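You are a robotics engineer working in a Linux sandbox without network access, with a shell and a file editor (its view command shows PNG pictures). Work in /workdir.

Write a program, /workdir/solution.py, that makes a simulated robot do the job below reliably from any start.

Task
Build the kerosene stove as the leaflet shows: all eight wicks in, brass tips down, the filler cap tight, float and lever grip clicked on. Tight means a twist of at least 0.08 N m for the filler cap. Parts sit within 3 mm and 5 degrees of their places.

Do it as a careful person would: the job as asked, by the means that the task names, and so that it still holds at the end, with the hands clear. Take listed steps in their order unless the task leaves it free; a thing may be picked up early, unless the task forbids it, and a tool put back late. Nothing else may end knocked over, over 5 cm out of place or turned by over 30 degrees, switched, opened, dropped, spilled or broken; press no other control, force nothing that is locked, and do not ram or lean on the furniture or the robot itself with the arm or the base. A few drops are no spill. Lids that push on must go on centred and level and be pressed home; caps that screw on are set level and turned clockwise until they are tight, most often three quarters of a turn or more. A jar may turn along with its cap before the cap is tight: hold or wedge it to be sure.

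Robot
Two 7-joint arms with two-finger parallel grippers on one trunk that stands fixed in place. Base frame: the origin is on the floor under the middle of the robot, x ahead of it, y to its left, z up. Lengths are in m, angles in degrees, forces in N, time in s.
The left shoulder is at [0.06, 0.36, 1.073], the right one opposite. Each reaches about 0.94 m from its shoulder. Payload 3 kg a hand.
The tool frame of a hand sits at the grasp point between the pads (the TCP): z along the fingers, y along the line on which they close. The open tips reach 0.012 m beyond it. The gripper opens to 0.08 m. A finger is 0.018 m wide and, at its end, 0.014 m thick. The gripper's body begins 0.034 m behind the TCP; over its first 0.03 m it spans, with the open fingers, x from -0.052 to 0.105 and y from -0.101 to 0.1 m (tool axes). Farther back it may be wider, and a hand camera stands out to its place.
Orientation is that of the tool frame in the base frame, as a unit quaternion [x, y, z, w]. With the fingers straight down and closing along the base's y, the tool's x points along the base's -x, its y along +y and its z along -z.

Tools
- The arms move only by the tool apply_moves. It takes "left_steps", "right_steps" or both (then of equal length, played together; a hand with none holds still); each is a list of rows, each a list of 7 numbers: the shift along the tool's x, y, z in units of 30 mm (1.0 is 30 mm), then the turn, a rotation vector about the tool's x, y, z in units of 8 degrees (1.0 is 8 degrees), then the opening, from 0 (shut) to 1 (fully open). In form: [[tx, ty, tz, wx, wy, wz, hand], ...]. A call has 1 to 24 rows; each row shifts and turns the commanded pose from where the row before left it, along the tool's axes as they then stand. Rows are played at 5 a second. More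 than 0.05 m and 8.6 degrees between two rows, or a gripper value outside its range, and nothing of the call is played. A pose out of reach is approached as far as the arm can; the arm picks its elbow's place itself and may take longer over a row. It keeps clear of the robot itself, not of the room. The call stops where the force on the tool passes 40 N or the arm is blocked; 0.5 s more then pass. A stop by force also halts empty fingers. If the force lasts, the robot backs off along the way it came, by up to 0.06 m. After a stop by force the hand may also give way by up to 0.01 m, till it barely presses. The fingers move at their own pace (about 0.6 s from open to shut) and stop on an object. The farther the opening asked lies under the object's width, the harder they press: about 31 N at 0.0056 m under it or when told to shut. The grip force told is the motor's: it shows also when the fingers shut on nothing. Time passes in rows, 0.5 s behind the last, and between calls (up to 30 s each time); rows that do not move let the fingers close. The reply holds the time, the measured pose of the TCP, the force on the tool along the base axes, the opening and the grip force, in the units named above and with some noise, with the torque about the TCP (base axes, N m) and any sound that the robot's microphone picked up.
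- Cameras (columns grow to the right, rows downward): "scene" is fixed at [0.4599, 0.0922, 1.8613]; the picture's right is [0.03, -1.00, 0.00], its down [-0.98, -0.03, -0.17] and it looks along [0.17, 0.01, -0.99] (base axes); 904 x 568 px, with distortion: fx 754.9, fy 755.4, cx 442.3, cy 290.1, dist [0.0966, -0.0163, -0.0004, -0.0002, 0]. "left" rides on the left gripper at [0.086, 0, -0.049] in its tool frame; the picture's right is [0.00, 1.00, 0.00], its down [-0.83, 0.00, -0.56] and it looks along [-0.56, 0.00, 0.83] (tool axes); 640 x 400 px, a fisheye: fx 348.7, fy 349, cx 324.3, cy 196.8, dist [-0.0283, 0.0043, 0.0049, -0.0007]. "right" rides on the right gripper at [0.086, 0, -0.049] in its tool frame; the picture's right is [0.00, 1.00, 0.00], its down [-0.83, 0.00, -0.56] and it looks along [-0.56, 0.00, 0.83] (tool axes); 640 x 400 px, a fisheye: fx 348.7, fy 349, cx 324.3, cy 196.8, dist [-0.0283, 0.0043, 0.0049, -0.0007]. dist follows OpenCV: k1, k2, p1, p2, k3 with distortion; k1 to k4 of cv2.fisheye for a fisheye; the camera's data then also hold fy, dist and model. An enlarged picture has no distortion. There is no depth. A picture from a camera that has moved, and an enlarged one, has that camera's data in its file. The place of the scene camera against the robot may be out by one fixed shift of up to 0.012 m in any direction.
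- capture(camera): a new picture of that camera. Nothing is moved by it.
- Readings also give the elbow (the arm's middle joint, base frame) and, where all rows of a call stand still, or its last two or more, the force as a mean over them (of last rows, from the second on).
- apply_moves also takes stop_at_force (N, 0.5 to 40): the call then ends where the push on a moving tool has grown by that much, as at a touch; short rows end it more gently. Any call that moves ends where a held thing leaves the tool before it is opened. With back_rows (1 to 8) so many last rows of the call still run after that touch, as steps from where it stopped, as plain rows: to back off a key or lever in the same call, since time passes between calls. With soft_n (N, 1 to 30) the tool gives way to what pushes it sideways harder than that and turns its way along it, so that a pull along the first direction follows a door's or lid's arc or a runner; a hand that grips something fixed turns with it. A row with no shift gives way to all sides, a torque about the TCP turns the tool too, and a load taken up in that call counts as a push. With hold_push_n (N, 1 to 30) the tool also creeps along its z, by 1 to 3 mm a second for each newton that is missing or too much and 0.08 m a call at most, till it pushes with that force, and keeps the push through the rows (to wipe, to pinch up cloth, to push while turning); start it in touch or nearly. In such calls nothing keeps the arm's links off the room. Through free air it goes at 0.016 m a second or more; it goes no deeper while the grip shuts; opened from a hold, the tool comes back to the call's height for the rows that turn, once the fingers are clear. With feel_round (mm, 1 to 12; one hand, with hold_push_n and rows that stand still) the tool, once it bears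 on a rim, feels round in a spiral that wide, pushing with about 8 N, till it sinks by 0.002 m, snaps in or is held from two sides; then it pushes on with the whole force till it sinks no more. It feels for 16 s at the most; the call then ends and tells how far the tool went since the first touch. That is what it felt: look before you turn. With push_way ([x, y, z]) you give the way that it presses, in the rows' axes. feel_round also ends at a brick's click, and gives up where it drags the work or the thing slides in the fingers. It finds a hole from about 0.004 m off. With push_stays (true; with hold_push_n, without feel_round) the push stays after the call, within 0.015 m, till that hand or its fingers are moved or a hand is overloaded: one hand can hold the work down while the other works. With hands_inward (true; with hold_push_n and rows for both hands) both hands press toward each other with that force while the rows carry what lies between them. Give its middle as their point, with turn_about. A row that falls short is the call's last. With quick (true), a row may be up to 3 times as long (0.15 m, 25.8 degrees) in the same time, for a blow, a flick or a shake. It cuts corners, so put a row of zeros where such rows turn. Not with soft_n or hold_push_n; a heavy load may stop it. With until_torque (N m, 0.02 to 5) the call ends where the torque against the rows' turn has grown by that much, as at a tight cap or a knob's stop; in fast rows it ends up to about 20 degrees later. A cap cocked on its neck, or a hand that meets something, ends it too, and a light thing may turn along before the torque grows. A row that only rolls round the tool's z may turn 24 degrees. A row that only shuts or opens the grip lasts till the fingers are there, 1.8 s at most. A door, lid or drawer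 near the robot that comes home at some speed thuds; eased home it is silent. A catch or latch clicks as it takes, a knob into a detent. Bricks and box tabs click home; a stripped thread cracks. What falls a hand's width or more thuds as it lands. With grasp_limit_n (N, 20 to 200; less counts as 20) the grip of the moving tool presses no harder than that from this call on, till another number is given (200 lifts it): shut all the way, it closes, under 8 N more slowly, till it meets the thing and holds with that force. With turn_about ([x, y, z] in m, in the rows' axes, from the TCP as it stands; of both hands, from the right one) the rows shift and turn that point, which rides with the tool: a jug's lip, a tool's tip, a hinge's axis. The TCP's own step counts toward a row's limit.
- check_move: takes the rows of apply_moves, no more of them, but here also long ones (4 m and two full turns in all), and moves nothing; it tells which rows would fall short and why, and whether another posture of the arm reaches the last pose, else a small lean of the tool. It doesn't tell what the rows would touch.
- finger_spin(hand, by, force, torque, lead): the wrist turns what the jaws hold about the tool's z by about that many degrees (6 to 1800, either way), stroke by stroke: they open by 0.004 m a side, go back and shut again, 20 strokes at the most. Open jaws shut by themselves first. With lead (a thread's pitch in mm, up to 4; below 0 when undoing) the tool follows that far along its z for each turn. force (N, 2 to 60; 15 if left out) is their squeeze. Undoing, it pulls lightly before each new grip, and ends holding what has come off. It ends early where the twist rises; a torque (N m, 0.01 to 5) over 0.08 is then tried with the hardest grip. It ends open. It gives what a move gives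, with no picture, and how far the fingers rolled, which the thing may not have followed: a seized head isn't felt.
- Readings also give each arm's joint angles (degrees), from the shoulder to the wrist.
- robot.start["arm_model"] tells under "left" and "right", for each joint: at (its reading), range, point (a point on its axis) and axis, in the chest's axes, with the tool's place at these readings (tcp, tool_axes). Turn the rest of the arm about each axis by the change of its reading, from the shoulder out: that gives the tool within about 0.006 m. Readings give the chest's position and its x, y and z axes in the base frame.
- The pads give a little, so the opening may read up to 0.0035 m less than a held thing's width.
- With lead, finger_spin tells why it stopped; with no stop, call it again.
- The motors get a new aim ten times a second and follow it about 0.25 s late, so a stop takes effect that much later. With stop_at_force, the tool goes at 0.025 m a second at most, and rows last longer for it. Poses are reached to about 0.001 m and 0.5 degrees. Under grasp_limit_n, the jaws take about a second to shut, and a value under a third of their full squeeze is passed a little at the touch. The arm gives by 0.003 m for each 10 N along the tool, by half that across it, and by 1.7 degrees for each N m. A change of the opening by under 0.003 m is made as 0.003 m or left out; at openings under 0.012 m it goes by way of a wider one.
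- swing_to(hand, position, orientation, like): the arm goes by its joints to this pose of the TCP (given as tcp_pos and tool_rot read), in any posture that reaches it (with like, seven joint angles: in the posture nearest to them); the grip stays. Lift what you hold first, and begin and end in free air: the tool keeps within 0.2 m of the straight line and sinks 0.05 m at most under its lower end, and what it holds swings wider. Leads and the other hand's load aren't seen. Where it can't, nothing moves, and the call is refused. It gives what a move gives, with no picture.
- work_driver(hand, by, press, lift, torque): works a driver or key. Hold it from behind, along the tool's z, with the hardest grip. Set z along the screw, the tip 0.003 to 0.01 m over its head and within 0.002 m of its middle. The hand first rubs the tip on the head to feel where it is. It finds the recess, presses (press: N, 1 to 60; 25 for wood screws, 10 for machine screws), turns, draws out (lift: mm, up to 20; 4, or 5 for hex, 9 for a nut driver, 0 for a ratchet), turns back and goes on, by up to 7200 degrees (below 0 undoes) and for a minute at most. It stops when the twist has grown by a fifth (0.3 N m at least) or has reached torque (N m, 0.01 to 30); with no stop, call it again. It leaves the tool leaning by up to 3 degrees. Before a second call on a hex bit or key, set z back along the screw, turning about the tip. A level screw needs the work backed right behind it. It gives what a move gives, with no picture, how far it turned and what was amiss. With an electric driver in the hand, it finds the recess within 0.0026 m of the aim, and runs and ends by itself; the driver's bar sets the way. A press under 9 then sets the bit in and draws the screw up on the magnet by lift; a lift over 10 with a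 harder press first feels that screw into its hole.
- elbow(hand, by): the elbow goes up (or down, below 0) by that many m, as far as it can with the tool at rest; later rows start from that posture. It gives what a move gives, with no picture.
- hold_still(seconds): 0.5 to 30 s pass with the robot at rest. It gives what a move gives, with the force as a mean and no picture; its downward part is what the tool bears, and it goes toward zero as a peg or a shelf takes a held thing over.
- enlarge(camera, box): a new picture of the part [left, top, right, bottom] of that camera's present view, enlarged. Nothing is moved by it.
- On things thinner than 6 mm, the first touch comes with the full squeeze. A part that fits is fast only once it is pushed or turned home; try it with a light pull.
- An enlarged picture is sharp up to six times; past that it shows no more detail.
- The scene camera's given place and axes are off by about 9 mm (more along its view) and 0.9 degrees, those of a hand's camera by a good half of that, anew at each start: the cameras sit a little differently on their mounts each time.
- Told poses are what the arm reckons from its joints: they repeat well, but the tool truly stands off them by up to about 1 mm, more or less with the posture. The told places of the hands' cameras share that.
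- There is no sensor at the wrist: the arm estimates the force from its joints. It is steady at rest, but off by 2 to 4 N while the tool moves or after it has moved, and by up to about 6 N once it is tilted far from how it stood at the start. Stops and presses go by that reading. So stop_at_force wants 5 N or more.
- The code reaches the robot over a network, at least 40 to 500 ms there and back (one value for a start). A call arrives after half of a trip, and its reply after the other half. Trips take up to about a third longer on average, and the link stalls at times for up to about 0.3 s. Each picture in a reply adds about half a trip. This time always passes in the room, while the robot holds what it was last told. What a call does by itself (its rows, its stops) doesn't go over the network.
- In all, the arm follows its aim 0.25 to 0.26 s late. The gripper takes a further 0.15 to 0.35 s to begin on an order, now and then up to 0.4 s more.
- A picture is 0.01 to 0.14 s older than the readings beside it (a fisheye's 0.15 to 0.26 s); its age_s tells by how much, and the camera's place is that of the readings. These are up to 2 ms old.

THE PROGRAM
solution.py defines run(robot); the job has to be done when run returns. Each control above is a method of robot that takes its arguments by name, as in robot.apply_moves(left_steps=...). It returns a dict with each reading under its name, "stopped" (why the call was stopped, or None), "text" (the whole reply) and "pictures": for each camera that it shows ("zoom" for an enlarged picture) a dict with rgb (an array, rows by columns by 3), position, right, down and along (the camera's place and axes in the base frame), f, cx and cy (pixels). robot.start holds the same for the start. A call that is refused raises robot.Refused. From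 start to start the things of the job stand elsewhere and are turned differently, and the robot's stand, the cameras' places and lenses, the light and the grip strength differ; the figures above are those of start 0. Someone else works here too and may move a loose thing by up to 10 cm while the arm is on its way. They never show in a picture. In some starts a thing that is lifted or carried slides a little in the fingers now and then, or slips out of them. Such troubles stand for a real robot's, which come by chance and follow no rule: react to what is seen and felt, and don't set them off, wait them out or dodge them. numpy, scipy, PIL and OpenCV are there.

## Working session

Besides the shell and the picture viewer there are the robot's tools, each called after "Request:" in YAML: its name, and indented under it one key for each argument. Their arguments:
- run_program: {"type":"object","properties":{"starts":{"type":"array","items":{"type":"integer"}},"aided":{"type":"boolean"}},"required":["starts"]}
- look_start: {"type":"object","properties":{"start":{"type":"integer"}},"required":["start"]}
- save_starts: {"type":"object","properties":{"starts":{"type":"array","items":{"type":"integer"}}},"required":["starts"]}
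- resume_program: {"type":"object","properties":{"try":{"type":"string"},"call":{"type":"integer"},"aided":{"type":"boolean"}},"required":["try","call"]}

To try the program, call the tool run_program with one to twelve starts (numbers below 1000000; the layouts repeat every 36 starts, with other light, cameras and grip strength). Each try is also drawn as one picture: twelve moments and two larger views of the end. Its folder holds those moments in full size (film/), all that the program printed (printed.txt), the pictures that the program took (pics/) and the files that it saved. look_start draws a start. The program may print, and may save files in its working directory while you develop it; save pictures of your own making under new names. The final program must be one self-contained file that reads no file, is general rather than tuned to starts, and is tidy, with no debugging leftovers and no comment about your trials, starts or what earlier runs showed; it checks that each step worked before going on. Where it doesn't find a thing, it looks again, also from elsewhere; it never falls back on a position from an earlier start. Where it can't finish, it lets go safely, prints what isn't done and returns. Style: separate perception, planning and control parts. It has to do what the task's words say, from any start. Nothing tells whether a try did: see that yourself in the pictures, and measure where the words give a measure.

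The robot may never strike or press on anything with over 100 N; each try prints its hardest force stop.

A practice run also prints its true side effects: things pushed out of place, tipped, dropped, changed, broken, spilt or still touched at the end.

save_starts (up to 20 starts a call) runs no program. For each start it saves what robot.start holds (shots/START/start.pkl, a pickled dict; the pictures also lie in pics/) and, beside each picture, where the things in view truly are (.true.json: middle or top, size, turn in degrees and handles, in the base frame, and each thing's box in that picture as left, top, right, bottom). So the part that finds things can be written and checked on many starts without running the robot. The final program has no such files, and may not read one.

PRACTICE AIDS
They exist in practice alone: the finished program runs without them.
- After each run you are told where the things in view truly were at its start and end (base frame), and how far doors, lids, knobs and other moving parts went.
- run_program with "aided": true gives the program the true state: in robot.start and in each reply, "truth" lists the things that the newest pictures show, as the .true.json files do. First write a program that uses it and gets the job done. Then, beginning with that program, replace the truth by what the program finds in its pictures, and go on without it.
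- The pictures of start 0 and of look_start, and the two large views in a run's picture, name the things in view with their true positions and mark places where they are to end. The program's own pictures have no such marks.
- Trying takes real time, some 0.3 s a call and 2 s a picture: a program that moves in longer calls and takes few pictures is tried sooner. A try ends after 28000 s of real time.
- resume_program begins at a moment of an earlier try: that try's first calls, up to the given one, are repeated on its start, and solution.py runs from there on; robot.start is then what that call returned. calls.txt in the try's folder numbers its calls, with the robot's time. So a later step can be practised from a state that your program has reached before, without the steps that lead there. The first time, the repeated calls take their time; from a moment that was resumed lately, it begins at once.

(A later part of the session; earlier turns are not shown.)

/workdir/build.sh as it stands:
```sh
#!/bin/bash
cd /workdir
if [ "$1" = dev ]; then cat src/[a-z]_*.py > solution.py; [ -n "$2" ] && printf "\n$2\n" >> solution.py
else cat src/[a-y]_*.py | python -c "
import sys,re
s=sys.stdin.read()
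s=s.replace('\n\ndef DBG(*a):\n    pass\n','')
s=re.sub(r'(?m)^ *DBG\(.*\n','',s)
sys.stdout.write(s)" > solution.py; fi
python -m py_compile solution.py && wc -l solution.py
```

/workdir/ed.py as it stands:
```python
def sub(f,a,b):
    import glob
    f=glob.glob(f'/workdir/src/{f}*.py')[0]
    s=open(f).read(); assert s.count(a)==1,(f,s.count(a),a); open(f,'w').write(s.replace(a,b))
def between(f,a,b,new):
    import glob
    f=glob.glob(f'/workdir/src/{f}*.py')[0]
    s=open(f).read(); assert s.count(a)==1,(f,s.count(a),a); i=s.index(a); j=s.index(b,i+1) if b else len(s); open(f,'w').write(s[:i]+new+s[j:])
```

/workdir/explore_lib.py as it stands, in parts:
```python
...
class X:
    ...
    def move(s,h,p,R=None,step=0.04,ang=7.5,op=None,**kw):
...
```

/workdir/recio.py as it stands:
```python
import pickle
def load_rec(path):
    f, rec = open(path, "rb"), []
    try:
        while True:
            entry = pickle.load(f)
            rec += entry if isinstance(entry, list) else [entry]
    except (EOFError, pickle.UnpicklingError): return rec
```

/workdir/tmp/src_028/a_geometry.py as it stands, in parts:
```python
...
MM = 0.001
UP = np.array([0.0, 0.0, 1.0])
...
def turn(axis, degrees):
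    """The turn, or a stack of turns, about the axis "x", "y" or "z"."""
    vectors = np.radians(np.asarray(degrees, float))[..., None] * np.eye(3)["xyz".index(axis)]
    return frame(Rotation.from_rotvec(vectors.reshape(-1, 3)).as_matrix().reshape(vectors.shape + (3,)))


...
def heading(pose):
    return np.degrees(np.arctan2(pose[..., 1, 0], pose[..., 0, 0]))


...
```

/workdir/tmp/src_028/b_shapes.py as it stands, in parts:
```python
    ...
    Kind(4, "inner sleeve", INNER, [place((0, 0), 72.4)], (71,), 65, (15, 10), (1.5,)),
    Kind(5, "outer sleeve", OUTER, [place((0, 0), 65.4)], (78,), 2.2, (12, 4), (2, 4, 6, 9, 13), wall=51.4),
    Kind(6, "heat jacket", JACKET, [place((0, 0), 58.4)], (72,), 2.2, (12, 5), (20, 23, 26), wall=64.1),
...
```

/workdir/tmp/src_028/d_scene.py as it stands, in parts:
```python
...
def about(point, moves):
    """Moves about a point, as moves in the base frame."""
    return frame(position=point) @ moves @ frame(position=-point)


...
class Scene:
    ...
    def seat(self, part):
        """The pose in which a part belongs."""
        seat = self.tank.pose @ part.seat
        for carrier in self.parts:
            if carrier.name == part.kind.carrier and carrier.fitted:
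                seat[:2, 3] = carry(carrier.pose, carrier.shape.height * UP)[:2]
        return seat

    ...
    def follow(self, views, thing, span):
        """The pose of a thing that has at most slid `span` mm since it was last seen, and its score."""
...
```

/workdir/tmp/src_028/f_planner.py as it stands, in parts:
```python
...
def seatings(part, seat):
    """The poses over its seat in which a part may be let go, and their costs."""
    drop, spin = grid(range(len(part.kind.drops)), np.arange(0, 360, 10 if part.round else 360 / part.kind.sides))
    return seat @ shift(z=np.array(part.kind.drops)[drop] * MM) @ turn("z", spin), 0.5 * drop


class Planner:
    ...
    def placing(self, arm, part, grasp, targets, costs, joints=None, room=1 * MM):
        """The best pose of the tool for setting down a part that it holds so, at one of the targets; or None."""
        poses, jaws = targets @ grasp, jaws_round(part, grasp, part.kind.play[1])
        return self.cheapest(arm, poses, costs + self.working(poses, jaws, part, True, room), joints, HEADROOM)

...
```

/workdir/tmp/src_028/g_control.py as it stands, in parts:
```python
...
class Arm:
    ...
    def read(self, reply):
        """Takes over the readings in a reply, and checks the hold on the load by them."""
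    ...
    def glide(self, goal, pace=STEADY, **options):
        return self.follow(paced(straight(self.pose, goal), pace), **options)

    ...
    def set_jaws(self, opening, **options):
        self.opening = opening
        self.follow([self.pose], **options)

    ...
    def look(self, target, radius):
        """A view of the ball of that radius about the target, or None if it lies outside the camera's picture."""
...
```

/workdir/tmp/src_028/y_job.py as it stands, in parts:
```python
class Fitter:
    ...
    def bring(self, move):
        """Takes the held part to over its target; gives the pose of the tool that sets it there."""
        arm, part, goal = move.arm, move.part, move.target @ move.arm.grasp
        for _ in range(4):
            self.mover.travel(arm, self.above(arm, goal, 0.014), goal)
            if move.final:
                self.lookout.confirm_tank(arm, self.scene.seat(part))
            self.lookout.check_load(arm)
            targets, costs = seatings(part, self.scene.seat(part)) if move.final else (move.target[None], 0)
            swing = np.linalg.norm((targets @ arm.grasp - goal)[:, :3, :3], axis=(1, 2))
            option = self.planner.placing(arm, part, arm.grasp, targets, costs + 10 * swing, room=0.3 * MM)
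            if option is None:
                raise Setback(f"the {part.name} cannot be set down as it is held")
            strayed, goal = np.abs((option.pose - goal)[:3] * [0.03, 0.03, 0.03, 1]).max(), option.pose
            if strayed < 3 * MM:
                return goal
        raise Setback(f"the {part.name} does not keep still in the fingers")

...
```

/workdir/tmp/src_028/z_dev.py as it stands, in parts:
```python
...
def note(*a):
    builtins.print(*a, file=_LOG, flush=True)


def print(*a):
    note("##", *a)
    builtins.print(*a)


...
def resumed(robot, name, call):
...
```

```bash
cd /workdir && sed -n 850,900p runs/028_start227/log.txt | cut -c1-330
```

```text
  813 apply l  n1 t1315.4 [0.4401, 0.4609, 1.0884] yaw120 tilt-28 q[-27, -29, 0, 148, 32, 64, -101] F[3.0, -1.4, -1.6] Tz-0.03 w0.0798   
  814 apply r  n1 t1317.0 [0.44, -0.4604, 1.0902] yaw-120 tilt-28 q[-26, -30, 0, 148, 32, 64, -101] F[1.1, -0.2, -0.8] Tz-0.02 w0.0142   
  816 apply r  n19 t1322.2 [0.6219, -0.1866, 0.8678] yaw-70 tilt0 q[0, 24, 17, 119, -12, 38, -85] F[0.6, -0.1, -0.1] Tz0.02 w0.0142   
  818 enlar r {'box': [37, 25, 387, 375]}    
CONFIRM outer sleeve 0.83 () moved [-0.2, 0.3, 0.0] by 0.0 yaw 0.0 [true1: err [0.6, 0.6, 0.3] tilt 0 vs 0.0]
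  819 apply r {'stop_at_force': 12} n1 t1325.2 [0.6225, -0.1873, 0.8639] yaw-70 tilt-0 q[0, 25, 17, 119, -12, 37, -85] F[2.2, -0.4, 0.1] Tz0.03 w0.0142   
  820 apply r {'stop_at_force': 12} n3 t1326.6 [0.6221, -0.187, 0.8539] yaw-70 tilt-0 q[0, 26, 17, 119, -12, 37, -85] F[-0.6, 0.5, -0.3] Tz0.01 w0.0142   
  821 apply r {'stop_at_force': 12} n3 t1328.0 [0.6228, -0.1865, 0.8463] yaw-70 tilt0 q[1, 27, 16, 119, -13, 36, -84] F[1.3, -0.4, 0.4] Tz0.03 w0.0142   
  822 apply r {'stop_at_force': 12} n3 t1329.5 [0.6218, -0.1872, 0.8406] yaw-70 tilt0 q[1, 28, 16, 119, -13, 35, -84] F[0.9, 0.4, -0.3] Tz0.01 w0.0142   
  823 apply r  n1 t1330.9 [0.6219, -0.1872, 0.8407] yaw-70 tilt0 q[1, 28, 16, 119, -13, 35, -84] F[1.3, 0.3, -0.3] Tz-0.02 w0.0021   
  824 apply r  n3 t1332.4 [0.6217, -0.1874, 0.859] yaw-70 tilt0 q[0, 26, 17, 119, -12, 37, -84] F[0.8, -1.0, -2.0] Tz-0.1 w0.0021   
  826 apply r  n10 t1335.7 [0.6219, -0.1878, 1.0276] yaw-70 tilt0 q[-2, 10, 20, 113, -4, 58, -90] F[-0.4, -0.8, -1.2] Tz-0.03 w0.0021   
  827 apply r  n6 t1337.7 [0.6067, -0.0202, 1.0277] yaw-40 tilt-0 q[7, 21, 28, 100, -11, 62, -102] F[0.2, -1.3, -0.9] Tz0.0 w0.0021   
  828 apply r {'stop_at_force': 15} n7 t1341.4 [0.6067, -0.0202, 0.9584] yaw-40 tilt0 q[8, 25, 26, 104, -14, 54, -100] F[0.9, -0.9, -2.0] Tz0.1 w0.0021   
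  830 enlar r {'box': [89, 0, 405, 288]}    
TANK tank 0.79 () moved [0.3, 0.2, 0.0] by 0.0 yaw 0.1 
  831 enlar r {'box': [7, 53, 384, 400]}    
  833 enlar l {'box': [225, 143, 364, 283]}    
  834 enlar l {'box': [245, 217, 340, 312]}    
  LIKELIEST [0.84, 0.84, 0.84]
HELD outer sleeve 0.84 (2,) moved [-0.0, 0.3, 0.6] by 0.3 yaw -0.0 [true1: err [0.8, -0.5, 0.8] tilt 0 vs 0.4]
  835 apply r {'stop_at_force': 12} n1 t1348.3 [0.6071, -0.0194, 0.9542] yaw-40 tilt-0 q[8, 26, 26, 104, -14, 54, -100] F[0.6, 0.6, -0.8] Tz0.1 w0.0021   
  836 apply r {'stop_at_force': 12} n3 t1349.7 [0.6064, -0.0198, 0.9448] yaw-40 tilt0 q[9, 27, 26, 104, -15, 53, -99] F[0.3, 0.1, -0.6] Tz0.13 w0.0021   
  837 apply r {'stop_at_force': 12} n6 t1352.0 [0.6066, -0.0197, 0.9127] yaw-40 tilt0 q[10, 29, 25, 105, -16, 49, -98] F[1.3, 0.0, -1.3] Tz-0.02 w0.0021   
  838 apply r {'stop_at_force': 12} n3 t1353.4 [0.6068, -0.0198, 0.9073] yaw-40 tilt0 q[9, 30, 25, 105, -16, 49, -98] F[0.4, 0.6, -2.3] Tz0.09 w0.0021   
  839 apply r  n1 t1354.7 [0.6068, -0.0193, 0.9081] yaw-40 tilt0 q[9, 30, 25, 105, -16, 48, -98] F[0.1, -0.6, -0.3] Tz0.01 w0.0062 STOP stopped in row 1 (right hand): the force on the tool passed its limit at 40 N (the readings are from after the stop); the commanded pose is now the me  
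  840 apply r  n4 t1356.8 [0.6068, -0.0198, 0.9351] yaw-40 tilt0 q[9, 27, 26, 105, -15, 51, -99] F[0.0, -0.8, -1.0] Tz-0.19 w0.0062   
  842 enlar r {'box': [68, 0, 410, 317]}    
TANK tank 0.81 () moved [-0.2, 0.1, -0.0] by 0.0 yaw -0.2 
  843 enlar r {'box': [40, 38, 380, 378]}    
  844 enlar l {'box': [225, 143, 364, 283]}    
  845 enlar l {'box': [248, 194, 339, 286]}    
  LIKELIEST [0.84, 0.24]
SEAT outer sleeve 0.84 (2,) moved [-0.3, 0.1, -1.5] by 0.3 yaw -30.2 [true1: err [-0.0, 0.2, 0.7] tilt 0 vs 0.0]
DONE outer sleeve [-0.59, 0.25, 0.05] 0.04 False
MOVE heat jacket heat jacket right 1.7 -60/-0>-10/0 final=True
  846 apply r  n1 t1362.4 [0.6068, -0.0198, 0.9351] yaw-40 tilt0 q[9, 27, 26, 105, -15, 51, -99] F[0.0, -0.9, -1.1] Tz-0.18 w0.0142   
  848 apply r  n3 t1364.2 [0.6069, -0.02, 0.9466] yaw-40 tilt0 q[8, 26, 26, 104, -14, 52, -100] F[1.5, -1.3, 0.1] Tz-0.2 w0.0142   
  849 apply r  n9 t1367.0 [0.6054, -0.362, 0.9473] yaw-60 tilt0 q[-16, 9, 16, 127, -4, 45, -117] F[0.2, 0.3, -0.2] Tz0.02 w0.0142   
  850 apply r  n8 t1369.4 [0.6054, -0.3619, 0.8633] yaw-60 tilt0 q[-14, 19, 14, 128, -8, 34, -114] F[1.4, -0.4, -0.1] Tz0.15 w0.0142   
  852 enlar r {'box': [0, 17, 373, 393]}    
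CONFIRM heat jacket 0.87 () moved [-0.1, -0.1, 0.0] by 0.0 yaw 0.0 [true1: err [0.5, 0.2, -0.2] tilt 0 vs 0.0]
  853 apply r {'stop_at_force': 12} n1 t1372.5 [0.6052, -0.362, 0.8597] yaw-60 tilt-0 q[-14, 20, 14, 128, -8, 33, -115] F[2.1, 0.2, -0.1] Tz0.05 w0.0142   
  854 apply r {'stop_at_force': 12} n3 t1373.9 [0.6048, -0.3614, 0.8505] yaw-60 tilt-0 q[-14, 21, 14, 128, -9, 32, -114] F[0.8, -1.4, -0.7] Tz0.05 w0.0142   
  855 apply r {'stop_at_force': 12} n3 t1375.4 [0.6045, -0.3616, 0.8394] yaw-60 tilt0 q[-14, 22, 13, 128, -10, 30, -113] F[1.5, -1.6, -0.4] Tz0.06 w0.0142   
  856 apply r {'stop_at_force': 12} n3 t1376.8 [0.6052, -0.3622, 0.8344] yaw-60 tilt-0 q[-14, 23, 13, 128, -10, 30, -114] F[1.1, 0.2, 0.8] Tz0.09 w0.0142   
  857 apply r  n1 t1378.2 [0.6053, -0.3625, 0.8346] yaw-60 tilt-0 q[-14, 23, 13, 128, -10, 30, -113] F[1.0, -0.6, 0.8] Tz0.02 w0.0014   
  858 apply r  n3 t1379.7 [0.6048, -0.3621, 0.8541] yaw-60 tilt-0 q[-14, 20, 14, 128, -9, 33, -114] F[1.0, -0.2, -1.3] Tz-0.1 w0.0014   
  860 apply r  n10 t1383.0 [0.6047, -0.363, 1.0217] yaw-60 tilt-0 q[-16, 3, 16, 123, 0, 54, -120] F[1.7, 0.2, -2.9] Tz-0.18 w0.0014   
  861 apply r  n9 t1385.7 [0.6283, -0.0439, 1.0228] yaw-10 tilt0 q[3, 22, 30, 99, -13, 62, -133] F[1.2, -0.9, -1.9] Tz-0.03 w0.0014   
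  862 apply r {'stop_at_force': 15} n4 t1387.5 [0.6282, -0.0444, 0.9984] yaw-10 tilt0 q[3, 24, 29, 100, -14, 59, -132] F[0.8, -0.6, -2.0] Tz-0.03 w0.0014   
```

```bash
cd /workdir && for s in runs/028_*; do echo $s $(grep STROKES $s/log.txt | tail -1 | cut -c1-100) ; done; grep -n 'FOUND wick block\|CAL\|stock' runs/028_start232/log.txt | cut -c1-200 | head; grep -h 'CONFIRM wick' runs/028_start232/log.txt | cut -c1-150
```

```text
runs/028_start216 STROKES 900 [-0.23, 0.07, -0.03] 0.76 0.17 [0.15, 0.16, 0.19]
runs/028_start217 STROKES 900 [-0.28, 0.05, 0.0] 0.67 0.13 [0.12, 0.11, 0.09]
runs/028_start218 STROKES 1260 [-0.2, -0.03, -0.07] 0.99 0.07 [0.18, 0.18, 0.18]
runs/028_start220 STROKES 1080 [-0.36, 0.17, 0.4] 0.79 0.12 [0.14, 0.12, 0.14]
runs/028_start221 STROKES 1080 [-0.2, 0.02, 0.0] 0.96 0.1 [0.04, 0.02, 0.11]
runs/028_start222 STROKES 900 [-0.23, 0.26, 0.18] 0.99 0.18 [0.12, 0.16, 0.15]
runs/028_start225 STROKES 900 [-0.25, 0.06, -0.08] 0.72 0.2 [0.19, 0.24, 0.24]
runs/028_start227 STROKES 900 [0.18, -0.07, -0.27] 0.47 0.14 [0.17, 0.05, 0.16]
runs/028_start232 STROKES 900 [-0.18, 0.01, -0.03] 0.78 0.13 [0.0, -0.07, -0.01]
runs/028_start234 STROKES 900 [0.09, -0.05, -0.07] 0.75 0.11 [0.03, 0.05, 0.01]
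runs/028_start242 STROKES 900 [-0.16, -0.09, 0.07] 0.76 0.21 [0.14, 0.15, 0.15]
runs/028_start249 STROKES 900 [-0.29, -0.27, 0.02] 0.66 0.17 [0.18, 0.22, 0.25]
15:CAL right [0.1, 0.2, -10.8, -0.2, -0.5, 0.2] [690.3, -78.8, 750.7, 0.0, 0.0, -0.1] 0.25 True
25:CAL left [3.1, -0.9, -3.3, 0.2, 0.1, -0.5] [690.0, -79.9, 750.2, 0.0, 0.0, -0.4] 0.42 True
60:FOUND wick block [0.78, 0.35, 0.47, 0.23, 0.45, 0.22] [0, 0, 0, 0, 0, 0] [541.24, 126.74, 773.32] 
CONFIRM wick 0.65 () moved [0.4, -1.8, 0.0] by 0.0 yaw 0.0 [true1: err [-0.2, 0.8, -0.5] tilt 0 vs 0.0]
CONFIRM wick 0.66 () moved [-0.1, -2.2, 0.0] by 0.0 yaw 0.0 [true1: err [-0.2, 0.9, -0.5] tilt 0 vs 0.0]
CONFIRM wick 0.66 () moved [-0.6, -2.4, 0.0] by 0.0 yaw 0.0 [true1: err [-0.2, 0.7, -0.5] tilt 0 vs 0.0]
CONFIRM wick 0.65 () moved [-1.3, -2.5, 0.0] by 0.0 yaw 0.0 [true1: err [-0.4, 0.3, -0.5] tilt 0 vs 0.0]
CONFIRM wick 0.62 () moved [0.1, 0.3, 0.0] by 0.0 yaw 0.0 [true1: err [-0.3, 0.6, -0.5] tilt 0 vs 0.0]
CONFIRM wick 0.71 () moved [-0.7, -0.4, 0.0] by 0.0 yaw -0.0 [true1: err [-0.1, 0.9, -0.5] tilt 0 vs 0.0]
CONFIRM wick 0.63 () moved [-0.3, -2.9, 0.0] by 0.0 yaw 0.0 [true1: err [-0.3, 0.8, -0.5] tilt 0 vs 0.0]
CONFIRM wick 0.61 () moved [-0.2, -0.2, 0.0] by 0.0 yaw 0.0 [true1: err [-0.5, 0.6, -0.5] tilt 0 vs 0.0]
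CONFIRM wick 0.57 () moved [-0.5, -2.7, 0.0] by 0.0 yaw 0.0 [true1: err [-0.0, 0.9, -0.5] tilt 0 vs 0.0]
CONFIRM wick 0.6 () moved [-0.3, -0.0, 0.0] by 0.0 yaw 0.0 [true1: err [-0.4, 0.8, -0.5] tilt 0 vs 0.0]
CONFIRM wick 0.63 () moved [-1.5, -3.0, 0.0] by 0.0 yaw 0.0 [true1: err [-0.5, 0.2, -0.5] tilt 0 vs 0.0]
CONFIRM wick 0.64 () moved [0.4, 0.5, 0.0] by 0.0 yaw 0.0 [true1: err [-0.1, 0.6, -0.5] tilt 0 vs 0.0]
```

```bash
cd /workdir && for s in runs/026_* runs/028_*; do echo $s $(grep -A8 'HELD outer' $s/log.txt | grep 'w0.006' | head -1 | cut -c1-150 | sed 's/q\[[^]]*\]//') $(grep 'SEAT outer' $s/log.txt | cut -c1-70); done
```

```text
runs/026_start147 SEAT outer sleeve 0.83 (2,) moved [-0.8, -0.1, -2.0] by 0.1 yaw -20.1
runs/026_start187 SEAT outer sleeve 0.84 (2,) moved [0.4, 0.4, -3.5] by 0.3 yaw -20.0 [t
runs/026_start205 SEAT outer sleeve 0.83 (2,) moved [0.2, -0.6, -3.6] by 0.2 yaw -30.0 [
runs/026_start206 810 apply r n1 t1223.8 [0.5881, -0.1193, 0.909] yaw-100 tilt0 F[-1.8, 1.9, 1.4] Tz-0.04 w0.0067 SEAT outer sleeve 0.81 (2,) moved [-0.5, -0.2, -3.6] by 0.1 yaw -30.3
runs/026_start207 794 apply r n1 t1034.8 [0.639, -0.089, 0.9075] yaw-81 tilt1 F[0.0, 1.5, -0.2] Tz0.05 w0.0065 SEAT outer sleeve 0.85 (2,) moved [0.2, -0.4, -1.8] by 0.2 yaw -0.3 [t
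runs/026_start208 805 apply r n1 t1066.0 [0.7451, -0.0048, 0.909] yaw-60 tilt0 F[0.6, -0.9, -0.9] Tz-0.12 w0.0065 SEAT outer sleeve 0.84 (2,) moved [0.4, -1.3, -4.5] by 0.1 yaw -19.8 [
runs/026_start209 908 apply r n1 t1311.8 [0.6993, -0.1315, 0.9095] yaw10 tilt-1 F[-2.0, 0.9, 0.7] Tz0.05 w0.0063 SEAT outer sleeve 0.84 (2,) moved [-0.3, -0.6, -4.5] by 0.7 yaw -69.9
runs/026_start210 845 apply r n1 t1376.0 [0.6512, -0.0452, 0.908] yaw-131 tilt0 F[0.6, -0.3, 0.2] Tz0.07 w0.0067 SEAT outer sleeve 0.81 (2,) moved [0.4, -0.4, -3.9] by 0.2 yaw -39.6 [
runs/026_start211 800 apply r n1 t1019.1 [0.7149, -0.0747, 0.9096] yaw-151 tilt-0 F[-0.8, 0.6, 0.2] Tz0.12 w0.0065 SEAT outer sleeve 0.81 (2,) moved [0.4, -0.7, -4.1] by 0.4 yaw -10.0 [
runs/026_start212 SEAT outer sleeve 0.87 (2,) moved [0.8, -0.3, -4.5] by 0.2 yaw -0.2 [t
runs/026_start214 SEAT outer sleeve 0.85 (2,) moved [0.5, 0.5, 0.1] by 0.1 yaw -0.0 [tru
runs/026_start215 751 apply r n1 t1002.4 [0.7456, -0.005, 0.9094] yaw-60 tilt0 F[1.2, 3.3, -0.5] Tz-0.05 w0.0066 SEAT outer sleeve 0.84 (2,) moved [-0.6, -0.8, -4.1] by 0.1 yaw -20.4
runs/028_start216 789 apply r n1 t1105.0 [0.6944, 0.0442, 0.9085] yaw-60 tilt0 F[-1.3, -1.3, 1.1] Tz-0.05 w0.0061 SEAT outer sleeve 0.78 (2,) moved [0.3, -0.7, -2.2] by 0.2 yaw -10.2 [
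runs/028_start217 829 apply r n1 t1097.2 [0.8282, -0.0304, 0.9101] yaw-10 tilt20 F[1.5, 4.5, 3.0] Tz-0.04 w0.0064 SEAT outer sleeve 0.8 (2,) moved [0.1, -0.8, -1.4] by 0.0 yaw 10.3 [tr
runs/028_start218 951 apply r n1 t1610.2 [0.7331, -0.0294, 0.9094] yaw-171 tilt-0 F[-0.3, 0.8, -1.0] Tz-0.07 w0.0062 SEAT outer sleeve 0.86 (2,) moved [0.2, 0.3, -3.7] by 0.4 yaw -29.8 [t
runs/028_start220 873 apply r n1 t1149.4 [0.6053, -0.0186, 0.9075] yaw-40 tilt-0 F[-1.7, 0.9, 1.8] Tz0.0 w0.0063 SEAT outer sleeve 0.81 (2,) moved [-0.0, -0.4, -2.6] by 0.5 yaw -30.3
runs/028_start221 836 apply r n1 t1311.0 [0.7715, 0.0213, 0.9099] yaw-20 tilt9 F[0.0, -1.1, 0.2] Tz0.13 w0.006 SEAT outer sleeve 0.86 (2,) moved [0.1, -0.5, -1.8] by 0.6 yaw -20.1 [
runs/028_start222 825 apply r n1 t1090.3 [0.6999, -0.1312, 0.9075] yaw10 tilt-0 F[-2.8, -0.7, 2.2] Tz0.05 w0.0066 SEAT outer sleeve 0.81 (2,) moved [-0.1, -0.5, -2.0] by 0.6 yaw -29.7
runs/028_start225 SEAT outer sleeve 0.83 (2,) moved [-0.1, 0.6, -2.2] by 0.5 yaw -20.0 [
runs/028_start227 839 apply r n1 t1354.7 [0.6068, -0.0193, 0.9081] yaw-40 tilt0 F[0.1, -0.6, -0.3] Tz0.01 w0.0062 STOP stopped in row SEAT outer sleeve 0.84 (2,) moved [-0.3, 0.1, -1.5] by 0.3 yaw -30.2 [
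runs/028_start232 772 apply r n1 t1101.4 [0.6993, -0.0285, 0.9086] yaw170 tilt0 F[2.0, 1.6, -0.6] Tz-0.09 w0.0063 SEAT outer sleeve 0.84 (2,) moved [0.5, -0.3, -2.9] by 0.3 yaw -10.1 [
runs/028_start234 800 apply r n1 t1353.2 [0.7389, -0.1807, 0.9079] yaw179 tilt-0 F[2.4, 0.5, 0.4] Tz-0.09 w0.0066 SEAT outer sleeve 0.79 (2,) moved [-0.1, -0.3, -1.8] by 0.3 yaw 0.1 [t
runs/028_start242 SEAT outer sleeve 0.84 (2,) moved [-1.0, 0.3, -1.1] by 0.2 yaw 19.6 [t
runs/028_start249 892 apply r n1 t1225.6 [0.5399, -0.1823, 0.9089] yaw-0 tilt0 F[1.8, 1.0, 0.7] Tz0.04 w0.0061 SEAT outer sleeve 0.78 (2,) moved [-0.2, -0.7, -4.3] by 0.5 yaw -40.0
```

```bash
cd /workdir && for s in 218 221 234; do echo $s; grep STROKES runs/028_start$s/log.txt | cut -c1-100; grep 'grasp_limit_n.: 26' runs/028_start$s/log.txt | sed -n '1p;$p' | cut -c1-200; done; python - <<'E'
from recio import load_rec
import numpy as np
for s in (218,221,234,225):
    rec=load_rec(f'runs/028_start{s}/rec.pkl')
    out=[];on=False
    for name,kw,r in rec:
        if name=='apply_moves':
            h='left' if 'left_steps' in kw else 'right'
            if kw.get('grasp_limit_n')==26: on=True; out.append([r[h+'_gripper_force']]); continue
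            if kw.get('grasp_limit_n')==200: on=False
            if on: out[-1].append(r[h+'_torque'][2])
    print(s, [ (o[0], round(float(np.mean(o[1:])),2)) for o in out])
    del rec
E
```

```text
218
STROKES 180 [-0.24, 0.06, 2.77] 0.88 -0.01 [0.1, 0.08, 0.09]
STROKES 360 [-0.47, 0.12, 1.67] 0.66 0.01 [0.14, 0.12, 0.11]
STROKES 540 [-0.31, 0.03, 0.79] 0.89 -0.01 [0.06, 0.1, 0.1]
STROKES 720 [-0.12, -0.12, 0.12] 1.6 0.0 [0.03, 0.08, 0.14]
STROKES 900 [-0.29, -0.07, -0.07] 0.99 0.04 [0.19, 0.13, 0.17]
STROKES 1080 [-0.38, -0.01, 0.02] 0.75 0.05 [0.18, 0.17, 0.14]
STROKES 1260 [-0.2, -0.03, -0.07] 0.99 0.07 [0.18, 0.18, 0.18]
  365 apply l {'grasp_limit_n': 26} n1 t732.6 [0.6563, -0.0799, 0.8232] yaw30 tilt0 q[19, 56, 25, 75, -25, 55, -101] F[-0.9, 1.0, 0.9] Tz0.05 w0.0294   
  615 apply l {'grasp_limit_n': 26} n1 t1121.1 [0.6563, -0.0786, 0.8241] yaw30 tilt-0 q[18, 55, 25, 76, -26, 55, -101] F[0.7, 1.5, 0.4] Tz0.11 w0.0291   
221
STROKES 180 [-0.04, 0.01, 2.97] 1.22 -0.03 [0.02, -0.07, -0.04]
STROKES 360 [-0.08, 0.04, 1.93] 1.09 -0.01 [-0.02, 0.03, -0.13]
STROKES 540 [-0.37, 0.13, 0.89] 0.87 -0.04 [-0.11, -0.13, -0.02]
STROKES 720 [-0.05, -0.01, 0.04] 1.14 -0.06 [-0.08, -0.08, -0.1]
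STROKES 900 [-0.13, -0.01, 0.03] 1.05 0.04 [0.09, -0.02, 0.04]
STROKES 1080 [-0.2, 0.02, 0.0] 0.96 0.1 [0.04, 0.02, 0.11]
  290 apply l {'grasp_limit_n': 26} n1 t519.2 [0.707, 0.0723, 0.8244] yaw30 tilt-0 q[1, 51, 29, 86, -29, 51, -110] F[-0.8, 1.7, 2.8] Tz-0.13 w0.0288   
  501 apply l {'grasp_limit_n': 26} n1 t833.6 [0.7065, 0.0727, 0.8239] yaw30 tilt-0 q[-1, 52, 32, 86, -32, 52, -110] F[-0.5, 0.6, 0.5] Tz-0.02 w0.0288   
234
STROKES 180 [1.06, -0.73, 1.74] 0.47 0.04 [-0.17, -0.08, -0.04]
STROKES 360 [0.14, -0.16, 1.85] 0.83 0.01 [-0.03, -0.05, -0.08]
STROKES 540 [0.09, -0.15, 0.93] 0.72 -0.02 [-0.11, -0.06, -0.13]
STROKES 720 [0.09, -0.04, -0.1] 0.82 -0.06 [-0.09, -0.16, -0.1]
STROKES 900 [0.09, -0.05, -0.07] 0.75 0.11 [0.03, 0.05, 0.01]
  299 apply r {'grasp_limit_n': 26} n1 t583.2 [0.6556, -0.1297, 0.8235] yaw-150 tilt-0 q[-19, 47, 44, 104, -44, 47, 18] F[1.1, 0.7, 0.4] Tz-0.14 w0.0289   
  471 apply r {'grasp_limit_n': 26} n1 t864.4 [0.6556, -0.1283, 0.8229] yaw-150 tilt0 q[-19, 48, 45, 104, -44, 48, 18] F[-0.3, -0.5, -0.6] Tz-0.03 w0.0289   
218 [(23.7, 0.1), (23.8, 0.08), (21.1, 0.09), (21.6, 0.14), (22.9, 0.12), (23.5, 0.11), (21.3, 0.06), (22.8, 0.1), (23.2, 0.1), (22.9, 0.03), (23.9, 0.08), (23.2, 0.14), (22.6, 0.19), (21.6, 0.13), (21.3, 0.17), (23.1, 0.18), (24.4, 0.17), (22.1, 0.14), (22.1, 0.18), (21.1, 0.18), (21.6, 0.18)]
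221 [(24.8, 0.02), (24.1, -0.07), (24.0, -0.04), (23.9, -0.02), (24.6, 0.03), (24.9, -0.13), (24.5, -0.11), (24.7, -0.13), (24.1, -0.02), (24.7, -0.08), (23.8, -0.08), (24.4, -0.1), (24.2, 0.09), (24.6, -0.02), (24.4, 0.04), (24.3, 0.04), (24.3, 0.02), (24.7, 0.11)]
234 [(25.1, -0.17), (23.0, -0.08), (24.4, -0.04), (23.7, -0.03), (24.7, -0.05), (24.2, -0.08), (24.6, -0.11), (24.1, -0.06), (24.5, -0.13), (25.0, -0.09), (24.4, -0.16), (24.3, -0.1), (23.7, 0.03), (24.4, 0.05), (24.1, 0.01)]
225 [(25.4, 0.08), (25.5, 0.01), (25.9, 0.02), (25.3, 0.1), (25.0, 0.04), (25.3, -0.02), (24.4, 0.03), (24.6, 0.04), (25.6, 0.01), (25.0, 0.06), (24.7, 0.07), (24.1, 0.15), (24.7, 0.19), (25.3, 0.24), (24.8, 0.24)]
```

```bash
cd /workdir && grep -l finger_spin runs/*/calls.txt | head; grep -h -i 'finger_spin' runs/*/calls.txt | head; grep -h -i 'rolled\|twist' runs/0[01]*/printed.txt | cut -c1-400 | head -20; python - <<'E'
from recio import load_rec
import numpy as np,glob
for s in (218,221,234,225,242,217):
    rec=load_rec(f'runs/028_start{s}/rec.pkl')
    print(s,[max(r[h+'_gripper_force'] for n,k,r in rec if isinstance(r,dict) and h+'_gripper_force' in r) for h in ('left','right')])
    del rec
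E
cat tmp/exp3.py; ls tmp/exp*.py
```

```text
runs/008_start7/calls.txt
75 130.0 s finger_spin
the force on the tool changed by as much as was asked; the commanded pose is now the measured one {'fingers rolled': 0.0, 'strokes': 0} t: 130.0
fingers rolled: 0.0
218 [36.7, 36.8]
221 [32.0, 31.7]
234 [31.8, 31.7]
225 [30.0, 30.0]
242 [31.4, 31.8]
217 [31.7, 31.7]
def _run(robot):
    job = resumed(robot, '026_start207', 732)
    fit, scene = job.fitter, job.scene
    for p in scene.parts:
        p.fitted = p.placed = p.kind.step <= 3
    for name, spot in (("heat jacket", (0.66, -0.42)), ("outer sleeve", (0.70, -0.27)), ("inner sleeve", (0.52, -0.27))):
        part = next(p for p in scene.parts if p.name == name)
        while True:
            move = job.planner.transfer(part, as_source(part), raised(part.pose, 0.002) @ turn("z", np.arange(0, 360, 30)), 0)
            try:
                fit.take(move)
                break
            except Replan:
                pass
        arm = move.arm
        arm.glide(raised(arm.pose, 0.07))
        sign = -1 if name != "outer sleeve" else 1
        arm.glide(arm.pose @ turn("y", 50 * sign))
        arm.load = None
        arm.set_jaws(0.08 if name[0] == "i" else 0.03)
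        arm.glide(raised(arm.pose, 0.08))
        robot.hold_still(seconds=3)
        part.lose()
        scene.unseen = scene.floor + TALLEST
        job.mover.rest(arm)
        scene.unseen = None
    job.has_bearings = True
    scene.unseen = scene.floor + TALLEST
    views = job.lookout.survey(0) + job.lookout.survey(25)
    note("VIEWS", [v.index for v in views])
tmp/exp.py
tmp/exp2.py
tmp/exp3.py
```

```bash
cd /workdir && grep -n '^  6[01][0-9] \|^  62[0-9] ' runs/028_start218/log.txt | cut -c1-200 | tail -18; sed -n 70,80p runs/008_start7/calls.txt; grep -B3 -A12 'fingers rolled' runs/008_start7/printed.txt | cut -c1-400 | head -40
```

```text
609:  611 apply l  n3 t1113.2 [0.6562, -0.0787, 0.824] yaw-18 tilt-0 q[13, 58, 33, 75, -33, 57, -146] F[-0.7, 0.3, 0.9] Tz0.28 w0.0289   
610:  612 apply l  n3 t1114.7 [0.6565, -0.0789, 0.8242] yaw-30 tilt-0 q[12, 59, 35, 74, -35, 58, -157] F[0.2, 0.6, -0.1] Tz0.16 w0.0291   
611:  613 apply l {'grasp_limit_n': 200} n1 t1116.2 [0.6565, -0.079, 0.8236] yaw-30 tilt-0 q[12, 59, 35, 74, -35, 58, -157] F[1.0, 1.2, -0.4] Tz0.08 w0.0359   
612:  614 apply l  n10 t1119.1 [0.6562, -0.0788, 0.8242] yaw30 tilt-0 q[18, 55, 25, 76, -26, 55, -101] F[0.5, 1.6, 0.4] Tz0.09 w0.0359   
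613:  615 apply l {'grasp_limit_n': 26} n1 t1121.1 [0.6563, -0.0786, 0.8241] yaw30 tilt-0 q[18, 55, 25, 76, -26, 55, -101] F[0.7, 1.5, 0.4] Tz0.11 w0.0291   
614:  616 apply l  n3 t1122.6 [0.6562, -0.0786, 0.8241] yaw18 tilt0 q[17, 56, 27, 75, -28, 55, -112] F[-0.5, 2.0, 1.9] Tz0.14 w0.0289   
615:  617 apply l  n3 t1124.1 [0.6567, -0.0786, 0.8242] yaw6 tilt0 q[16, 56, 29, 75, -30, 56, -123] F[0.2, 0.3, 0.3] Tz0.21 w0.0289   
616:  618 apply l  n3 t1125.7 [0.6561, -0.0786, 0.8242] yaw-6 tilt-0 q[14, 57, 31, 75, -31, 56, -134] F[0.0, 2.6, 0.2] Tz0.06 w0.0289   
617:  619 apply l  n3 t1127.2 [0.6568, -0.0792, 0.8241] yaw-18 tilt0 q[14, 58, 33, 75, -33, 57, -146] F[0.0, 1.6, 0.4] Tz0.29 w0.0289   
618:  620 apply l  n3 t1128.7 [0.6568, -0.0793, 0.8242] yaw-30 tilt0 q[12, 58, 34, 75, -35, 57, -157] F[-0.4, 0.3, -0.6] Tz0.19 w0.0291   
619:  621 apply l {'grasp_limit_n': 200} n1 t1130.5 [0.6568, -0.0794, 0.8243] yaw-30 tilt0 q[12, 58, 34, 75, -35, 57, -157] F[-0.2, 0.5, -0.7] Tz0.11 w0.0359   
620:  622 apply l  n4 t1132.2 [0.6564, -0.0788, 0.8475] yaw-30 tilt0 q[12, 56, 35, 75, -34, 59, -157] F[-1.0, 0.7, -0.5] Tz0.03 w0.0359   
621:  624 enlar l {'box': [0, 0, 532, 400]}    
623:  625 enlar l {'box': [259, 210, 393, 344]}    
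624:  626 enlar r {'box': [219, 138, 358, 276]}    
625:  627 enlar r {'box': [315, 185, 342, 212]}    
630:  628 apply l  n3 t1138.5 [0.6563, -0.079, 0.8595] yaw-30 tilt-0 q[12, 55, 36, 75, -34, 60, -158] F[-0.1, 1.0, -1.9] Tz-0.01 w0.0359   
631:  629 apply l  n21 t1143.5 [0.4412, 0.4612, 1.0906] yaw120 tilt-28 q[-45, -30, 17, 146, 39, 69, -107] F[1.1, 1.0, 1.4] Tz-0.05 w0.0359   
70 102.8 s apply_moves
71 104.6 s apply_moves
72 104.7 s enlarge
73 106.4 s apply_moves
74 106.5 s capture
75 130.0 s finger_spin
76 131.2 s apply_moves
77 131.3 s capture
78 132.2 s apply_moves
79 134.8 s apply_moves
80 137.4 s apply_moves
grip right 0.0292 40.5 [-1.1, -0.1, 1.4]
{'stopped in row 4 (right hand)': "the force on the tool changed by as much as was asked; the commanded pose now lies on the row's line, as far along as the tool got"} move right [ 0.606 -0.13   0.815] err [-0.8 -0.4 13.4] 0.28 stopped in row 4 (right hand): the force on the tool changed by as much as was asked; the commanded pose now lies on the row's line, as far along as the tool got [-95.9, -6
TRUTH [('filler cap', [0.605, -0.13, 0.822], -149.0, 0, [0.815, 0.829])]
the force on the tool changed by as much as was asked; the commanded pose is now the measured one {'fingers rolled': 0.0, 'strokes': 0} t: 130.0
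left_tcp_pos: [0.4994, 0.0916, 1.0487]
left_tool_rot: [0.652, 0.654, -0.271, 0.271]
left_wrist_force: [0.5, -2.5, 0.9]
left_torque: [0.17, 0.23, 0.0]
left_gripper_width: 0.08
left_gripper_force: 0.1
left_joint angles: [101.3, -39.7, -76.2, 143.0, 5.7, 28.1, -72.6]
left_elbow: [0.175, 0.528, 1.3288]
right_tcp_pos: [0.6048, -0.1295, 0.8356]
right_tool_rot: [0.717, -0.697, 0.007, 0.003]
right_wrist_force: [-2.4, 1.0, 2.1]
right_torque: [-0.17, -0.35, 0.01]
--
chest position: [-0.0, -0.0, 1.0731]
chest axes: [[1.0, 0.0, 0.0], [0.0, 1.0, 0.0], [0.0, 0.0, 1.0]]
stopped: the force on the tool changed by as much as was asked; the commanded pose is now the measured one
fingers rolled: 0.0
strokes: 0
TRUTH [('filler cap', [0.621, -0.118, 0.815], -152.0, 0, [0.808, 0.822])]
grip right 0.04 0.0 [-0.5, 0.6, 0.9]
grip right 0.0138 40.2 [-1.7, 2.2, 0.2]
```

```bash
cd /workdir && python - <<'E'
from ed import *
sub('b','(2, 4, 6, 9, 13), wall=51.4','(4.5, 6, 9, 13), wall=51.4')
sub('y','''            targets, costs = seatings(part, self.scene.seat(part)) if move.final else (move.target[None], 0)
            swing = np.linalg.norm((targets @ arm.grasp - goal)[:, :3, :3], axis=(1, 2))
            option = self.planner.placing(arm, part, arm.grasp, targets, costs + 10 * swing, room=0.3 * MM)
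''','''            targets = seatings(part, self.scene.seat(part))[0] if move.final else move.target[None]
            swing = np.linalg.norm((targets @ arm.grasp - goal)[:, :3, :3], axis=(1, 2))
            costs = 10 * swing + np.abs(targets - move.target)[:, 2, 3] / (4 * MM)
            option = self.planner.placing(arm, part, arm.grasp, targets, costs, room=0.3 * MM)
''')
E
cat > tmp/exp4.py <<'E'
def _run(robot):
    job = resumed(robot, '028_start218', 614)
    scene, arm = job.scene, job.arms[0]
    cap = next(p for p in scene.parts if p.name == "filler cap")
    cap.placed = True
    start, centre = arm.pose.copy(), scene.seat(cap)[:3, 3]
    def at(angles):
        return about(centre, turn("z", -np.array(angles, float))) @ start
    def still(s=2):
        out = []
        for _ in range(4):
            arm.read(robot.hold_still(seconds=s / 4))
            out.append(round(float(arm.torque[2]), 2))
        return out
    def tank():
        view = job.arms[1].look(scene.tank.middle + 0.02 * UP, 0.13)
        pose, value = scene.follow([view], scene.tank, 8)
        return np.round((pose - scene.tank.pose)[:3, 3] * 1e3, 1).tolist(), round(float(heading(pose)), 1), round(float(value), 2)
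    note("X tank", tank())
    for grip in (None, 20, 26, 32, 200):
        arm.glide(start)
        if grip:
            arm.set_jaws(0, grasp_limit_n=grip)
        tz = []
        for k in range(0, 40, 8):
            arm.follow(at([k + 4, k + 8]), at([k])[0])
            tz.append(round(float(arm.torque[2]), 2))
        held = still()
        arm.set_jaws(0.036, grasp_limit_n=200)
        note("X grip", grip, tz, "held", held, "open", still(), "tank", tank())
    for grip in (None, 26):
        for limit in (0.1, 0.15, 0.2, 0.3, 0.4, 0.6):
            arm.glide(start)
            if grip:
                arm.set_jaws(0, grasp_limit_n=grip)
            arm.follow(at(np.arange(2, 41, 2)), at([0])[0], until_torque=limit)
            note("X until", grip, limit, "yaw", round(float(heading(arm.pose)), 1), arm.torque[2], arm.stopped)
            arm.set_jaws(0.036, grasp_limit_n=200)
    note("X tank", tank())
    for torque in (0.08, 0.15, 0.3, 0.5):
        arm.glide(at([30])[0])
        reply = robot.finger_spin(hand="left", by=10, force=26, torque=torque, lead=2)
        arm.read(reply)
        note("X spin", torque, reply["text"][:300].replace("\n", " | "), reply["text"][-250:].replace("\n", " | "), "yaw", heading(arm.pose), "tank", tank())
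        arm.opening = 0.036
E
./build.sh dev "$(cat tmp/exp4.py | sed 's/%/%%/g')"
```

```text
  File "solution.py", line 2451
    note("X spin", torque, reply["text"][:300].replace("
                                                       ^
SyntaxError: unterminated string literal (detected at line 2451)
```

Request:
resume_program:
  try: "028_start218"
  call: 614
  aided: true

```text
start 218: the program crashed; ended at 1119 s after 0 calls; force stops 0; side effects: none; picture: runs/029_start218/film.png
truly, at the start (base frame, m): stove wick middle [0.571, 0.182, 0.797], turned -90.0 degrees; stove wick middle [0.609, 0.182, 0.797], turned -90.0 degrees; stove wick middle [0.571, 0.144, 0.797], turned -90.0 degrees; stove wick middle [0.609, 0.144, 0.797], turned -90.0 degrees; stove wick middle [0.571, 0.106, 0.797], turned -90.0 degrees; stove wick middle [0.609, 0.106, 0.797], turned -90.0 degrees; stove wick middle [0.571, 0.068, 0.797], turned -90.0 degrees; stove wick middle [0.609, 0.068, 0.797], turned -90.0 degrees; inner sleeve middle [0.562, -0.298, 0.796], turned -81.0 degrees; outer sleeve middle [0.77, -0.27, 0.794], turned -90.0 degrees; heat jacket middle [0.739, -0.408, 0.792], turned -90.0 degrees; flame plate middle [0.585, -0.425, 0.761], turned 17.0 degrees; pot stand middle [0.754, 0.231, 0.821], turned 113.0 degrees; filler cap middle [0.56, 0.026, 0.758], turned 1.0 degrees; oil float middle [0.605, -0.004, 0.762], turned -39.0 degrees; lever grip middle [0.49, 0.074, 0.751], turned 80.0 degrees
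truly, at the end (base frame, m): stove wick middle [0.571, 0.182, 0.797], turned -90.0 degrees; stove wick middle [0.609, 0.182, 0.797], turned -90.0 degrees; stove wick middle [0.571, 0.144, 0.797], turned -90.0 degrees; stove wick middle [0.609, 0.144, 0.797], turned -90.0 degrees; stove wick middle [0.571, 0.106, 0.797], turned -90.0 degrees; stove wick middle [0.609, 0.106, 0.797], turned -90.0 degrees; stove wick middle [0.571, 0.068, 0.797], turned -90.0 degrees; stove wick middle [0.609, 0.068, 0.797], turned -90.0 degrees; inner sleeve middle [0.562, -0.298, 0.796], turned -81.0 degrees; outer sleeve middle [0.77, -0.27, 0.794], turned -90.0 degrees; heat jacket middle [0.739, -0.408, 0.792], turned -90.0 degrees; flame plate middle [0.585, -0.425, 0.761], turned 17.0 degrees; pot stand middle [0.754, 0.231, 0.821], turned 113.0 degrees; filler cap middle [0.656, -0.079, 0.811], turned -90.0 degrees; oil float middle [0.781, -0.153, 0.819], turned 90.0 degrees; lever grip middle [0.798, 0.018, 0.82], turned 152.0 degrees
Traceback (most recent call last):
  File "solution.py", line 2451
    note("X spin", torque, reply["text"][:300].replace("
                                                       ^
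SyntaxError: unterminated string literal (detected at line 2451)
```

```bash
cd /workdir && sed -i 's/replace("\\n", " | ")/replace(chr(10), " | ")/g' tmp/exp4.py && ./build.sh dev "$(cat tmp/exp4.py | sed 's/%/%%/g')" && tail -3 solution.py | cut -c1-200
```

```text
2452 solution.py
        arm.read(reply)
        note("X spin", torque, reply["text"][:300].replace(chr(10), " | "), reply["text"][-250:].replace(chr(10), " | "), "yaw", heading(arm.pose), "tank", tank())
        arm.opening = 0.036
```

Request:
resume_program:
  try: "028_start218"
  call: 614
  aided: true

```text
start 218: the program ran to its end; ended at 1396 s after 141 calls; force stops 0; side effects: none; picture: runs/030_start218/film.png
truly, at the start (base frame, m): stove wick middle [0.571, 0.182, 0.797], turned -90.0 degrees; stove wick middle [0.609, 0.182, 0.797], turned -90.0 degrees; stove wick middle [0.571, 0.144, 0.797], turned -90.0 degrees; stove wick middle [0.609, 0.144, 0.797], turned -90.0 degrees; stove wick middle [0.571, 0.106, 0.797], turned -90.0 degrees; stove wick middle [0.609, 0.106, 0.797], turned -90.0 degrees; stove wick middle [0.571, 0.068, 0.797], turned -90.0 degrees; stove wick middle [0.609, 0.068, 0.797], turned -90.0 degrees; inner sleeve middle [0.562, -0.298, 0.796], turned -81.0 degrees; outer sleeve middle [0.77, -0.27, 0.794], turned -90.0 degrees; heat jacket middle [0.739, -0.408, 0.792], turned -90.0 degrees; flame plate middle [0.585, -0.425, 0.761], turned 17.0 degrees; pot stand middle [0.754, 0.231, 0.821], turned 113.0 degrees; filler cap middle [0.56, 0.026, 0.758], turned 1.0 degrees; oil float middle [0.605, -0.004, 0.762], turned -39.0 degrees; lever grip middle [0.49, 0.074, 0.751], turned 80.0 degrees
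truly, at the end (base frame, m): stove wick middle [0.571, 0.182, 0.797], turned -90.0 degrees; stove wick middle [0.609, 0.182, 0.797], turned -90.0 degrees; stove wick middle [0.571, 0.144, 0.797], turned -90.0 degrees; stove wick middle [0.609, 0.144, 0.797], turned -90.0 degrees; stove wick middle [0.571, 0.106, 0.797], turned -90.0 degrees; stove wick middle [0.609, 0.106, 0.797], turned -90.0 degrees; stove wick middle [0.571, 0.068, 0.797], turned -90.0 degrees; stove wick middle [0.609, 0.068, 0.797], turned -90.0 degrees; inner sleeve middle [0.562, -0.298, 0.796], turned -81.0 degrees; outer sleeve middle [0.77, -0.27, 0.794], turned -90.0 degrees; heat jacket middle [0.739, -0.408, 0.792], turned -90.0 degrees; flame plate middle [0.585, -0.425, 0.761], turned 17.0 degrees; pot stand middle [0.754, 0.231, 0.821], turned 113.0 degrees; filler cap middle [0.656, -0.078, 0.811], turned -88.0 degrees; oil float middle [0.781, -0.153, 0.819], turned 89.0 degrees; lever grip middle [0.799, 0.018, 0.82], turned 151.0 degrees
cpu 4 MB 270
```

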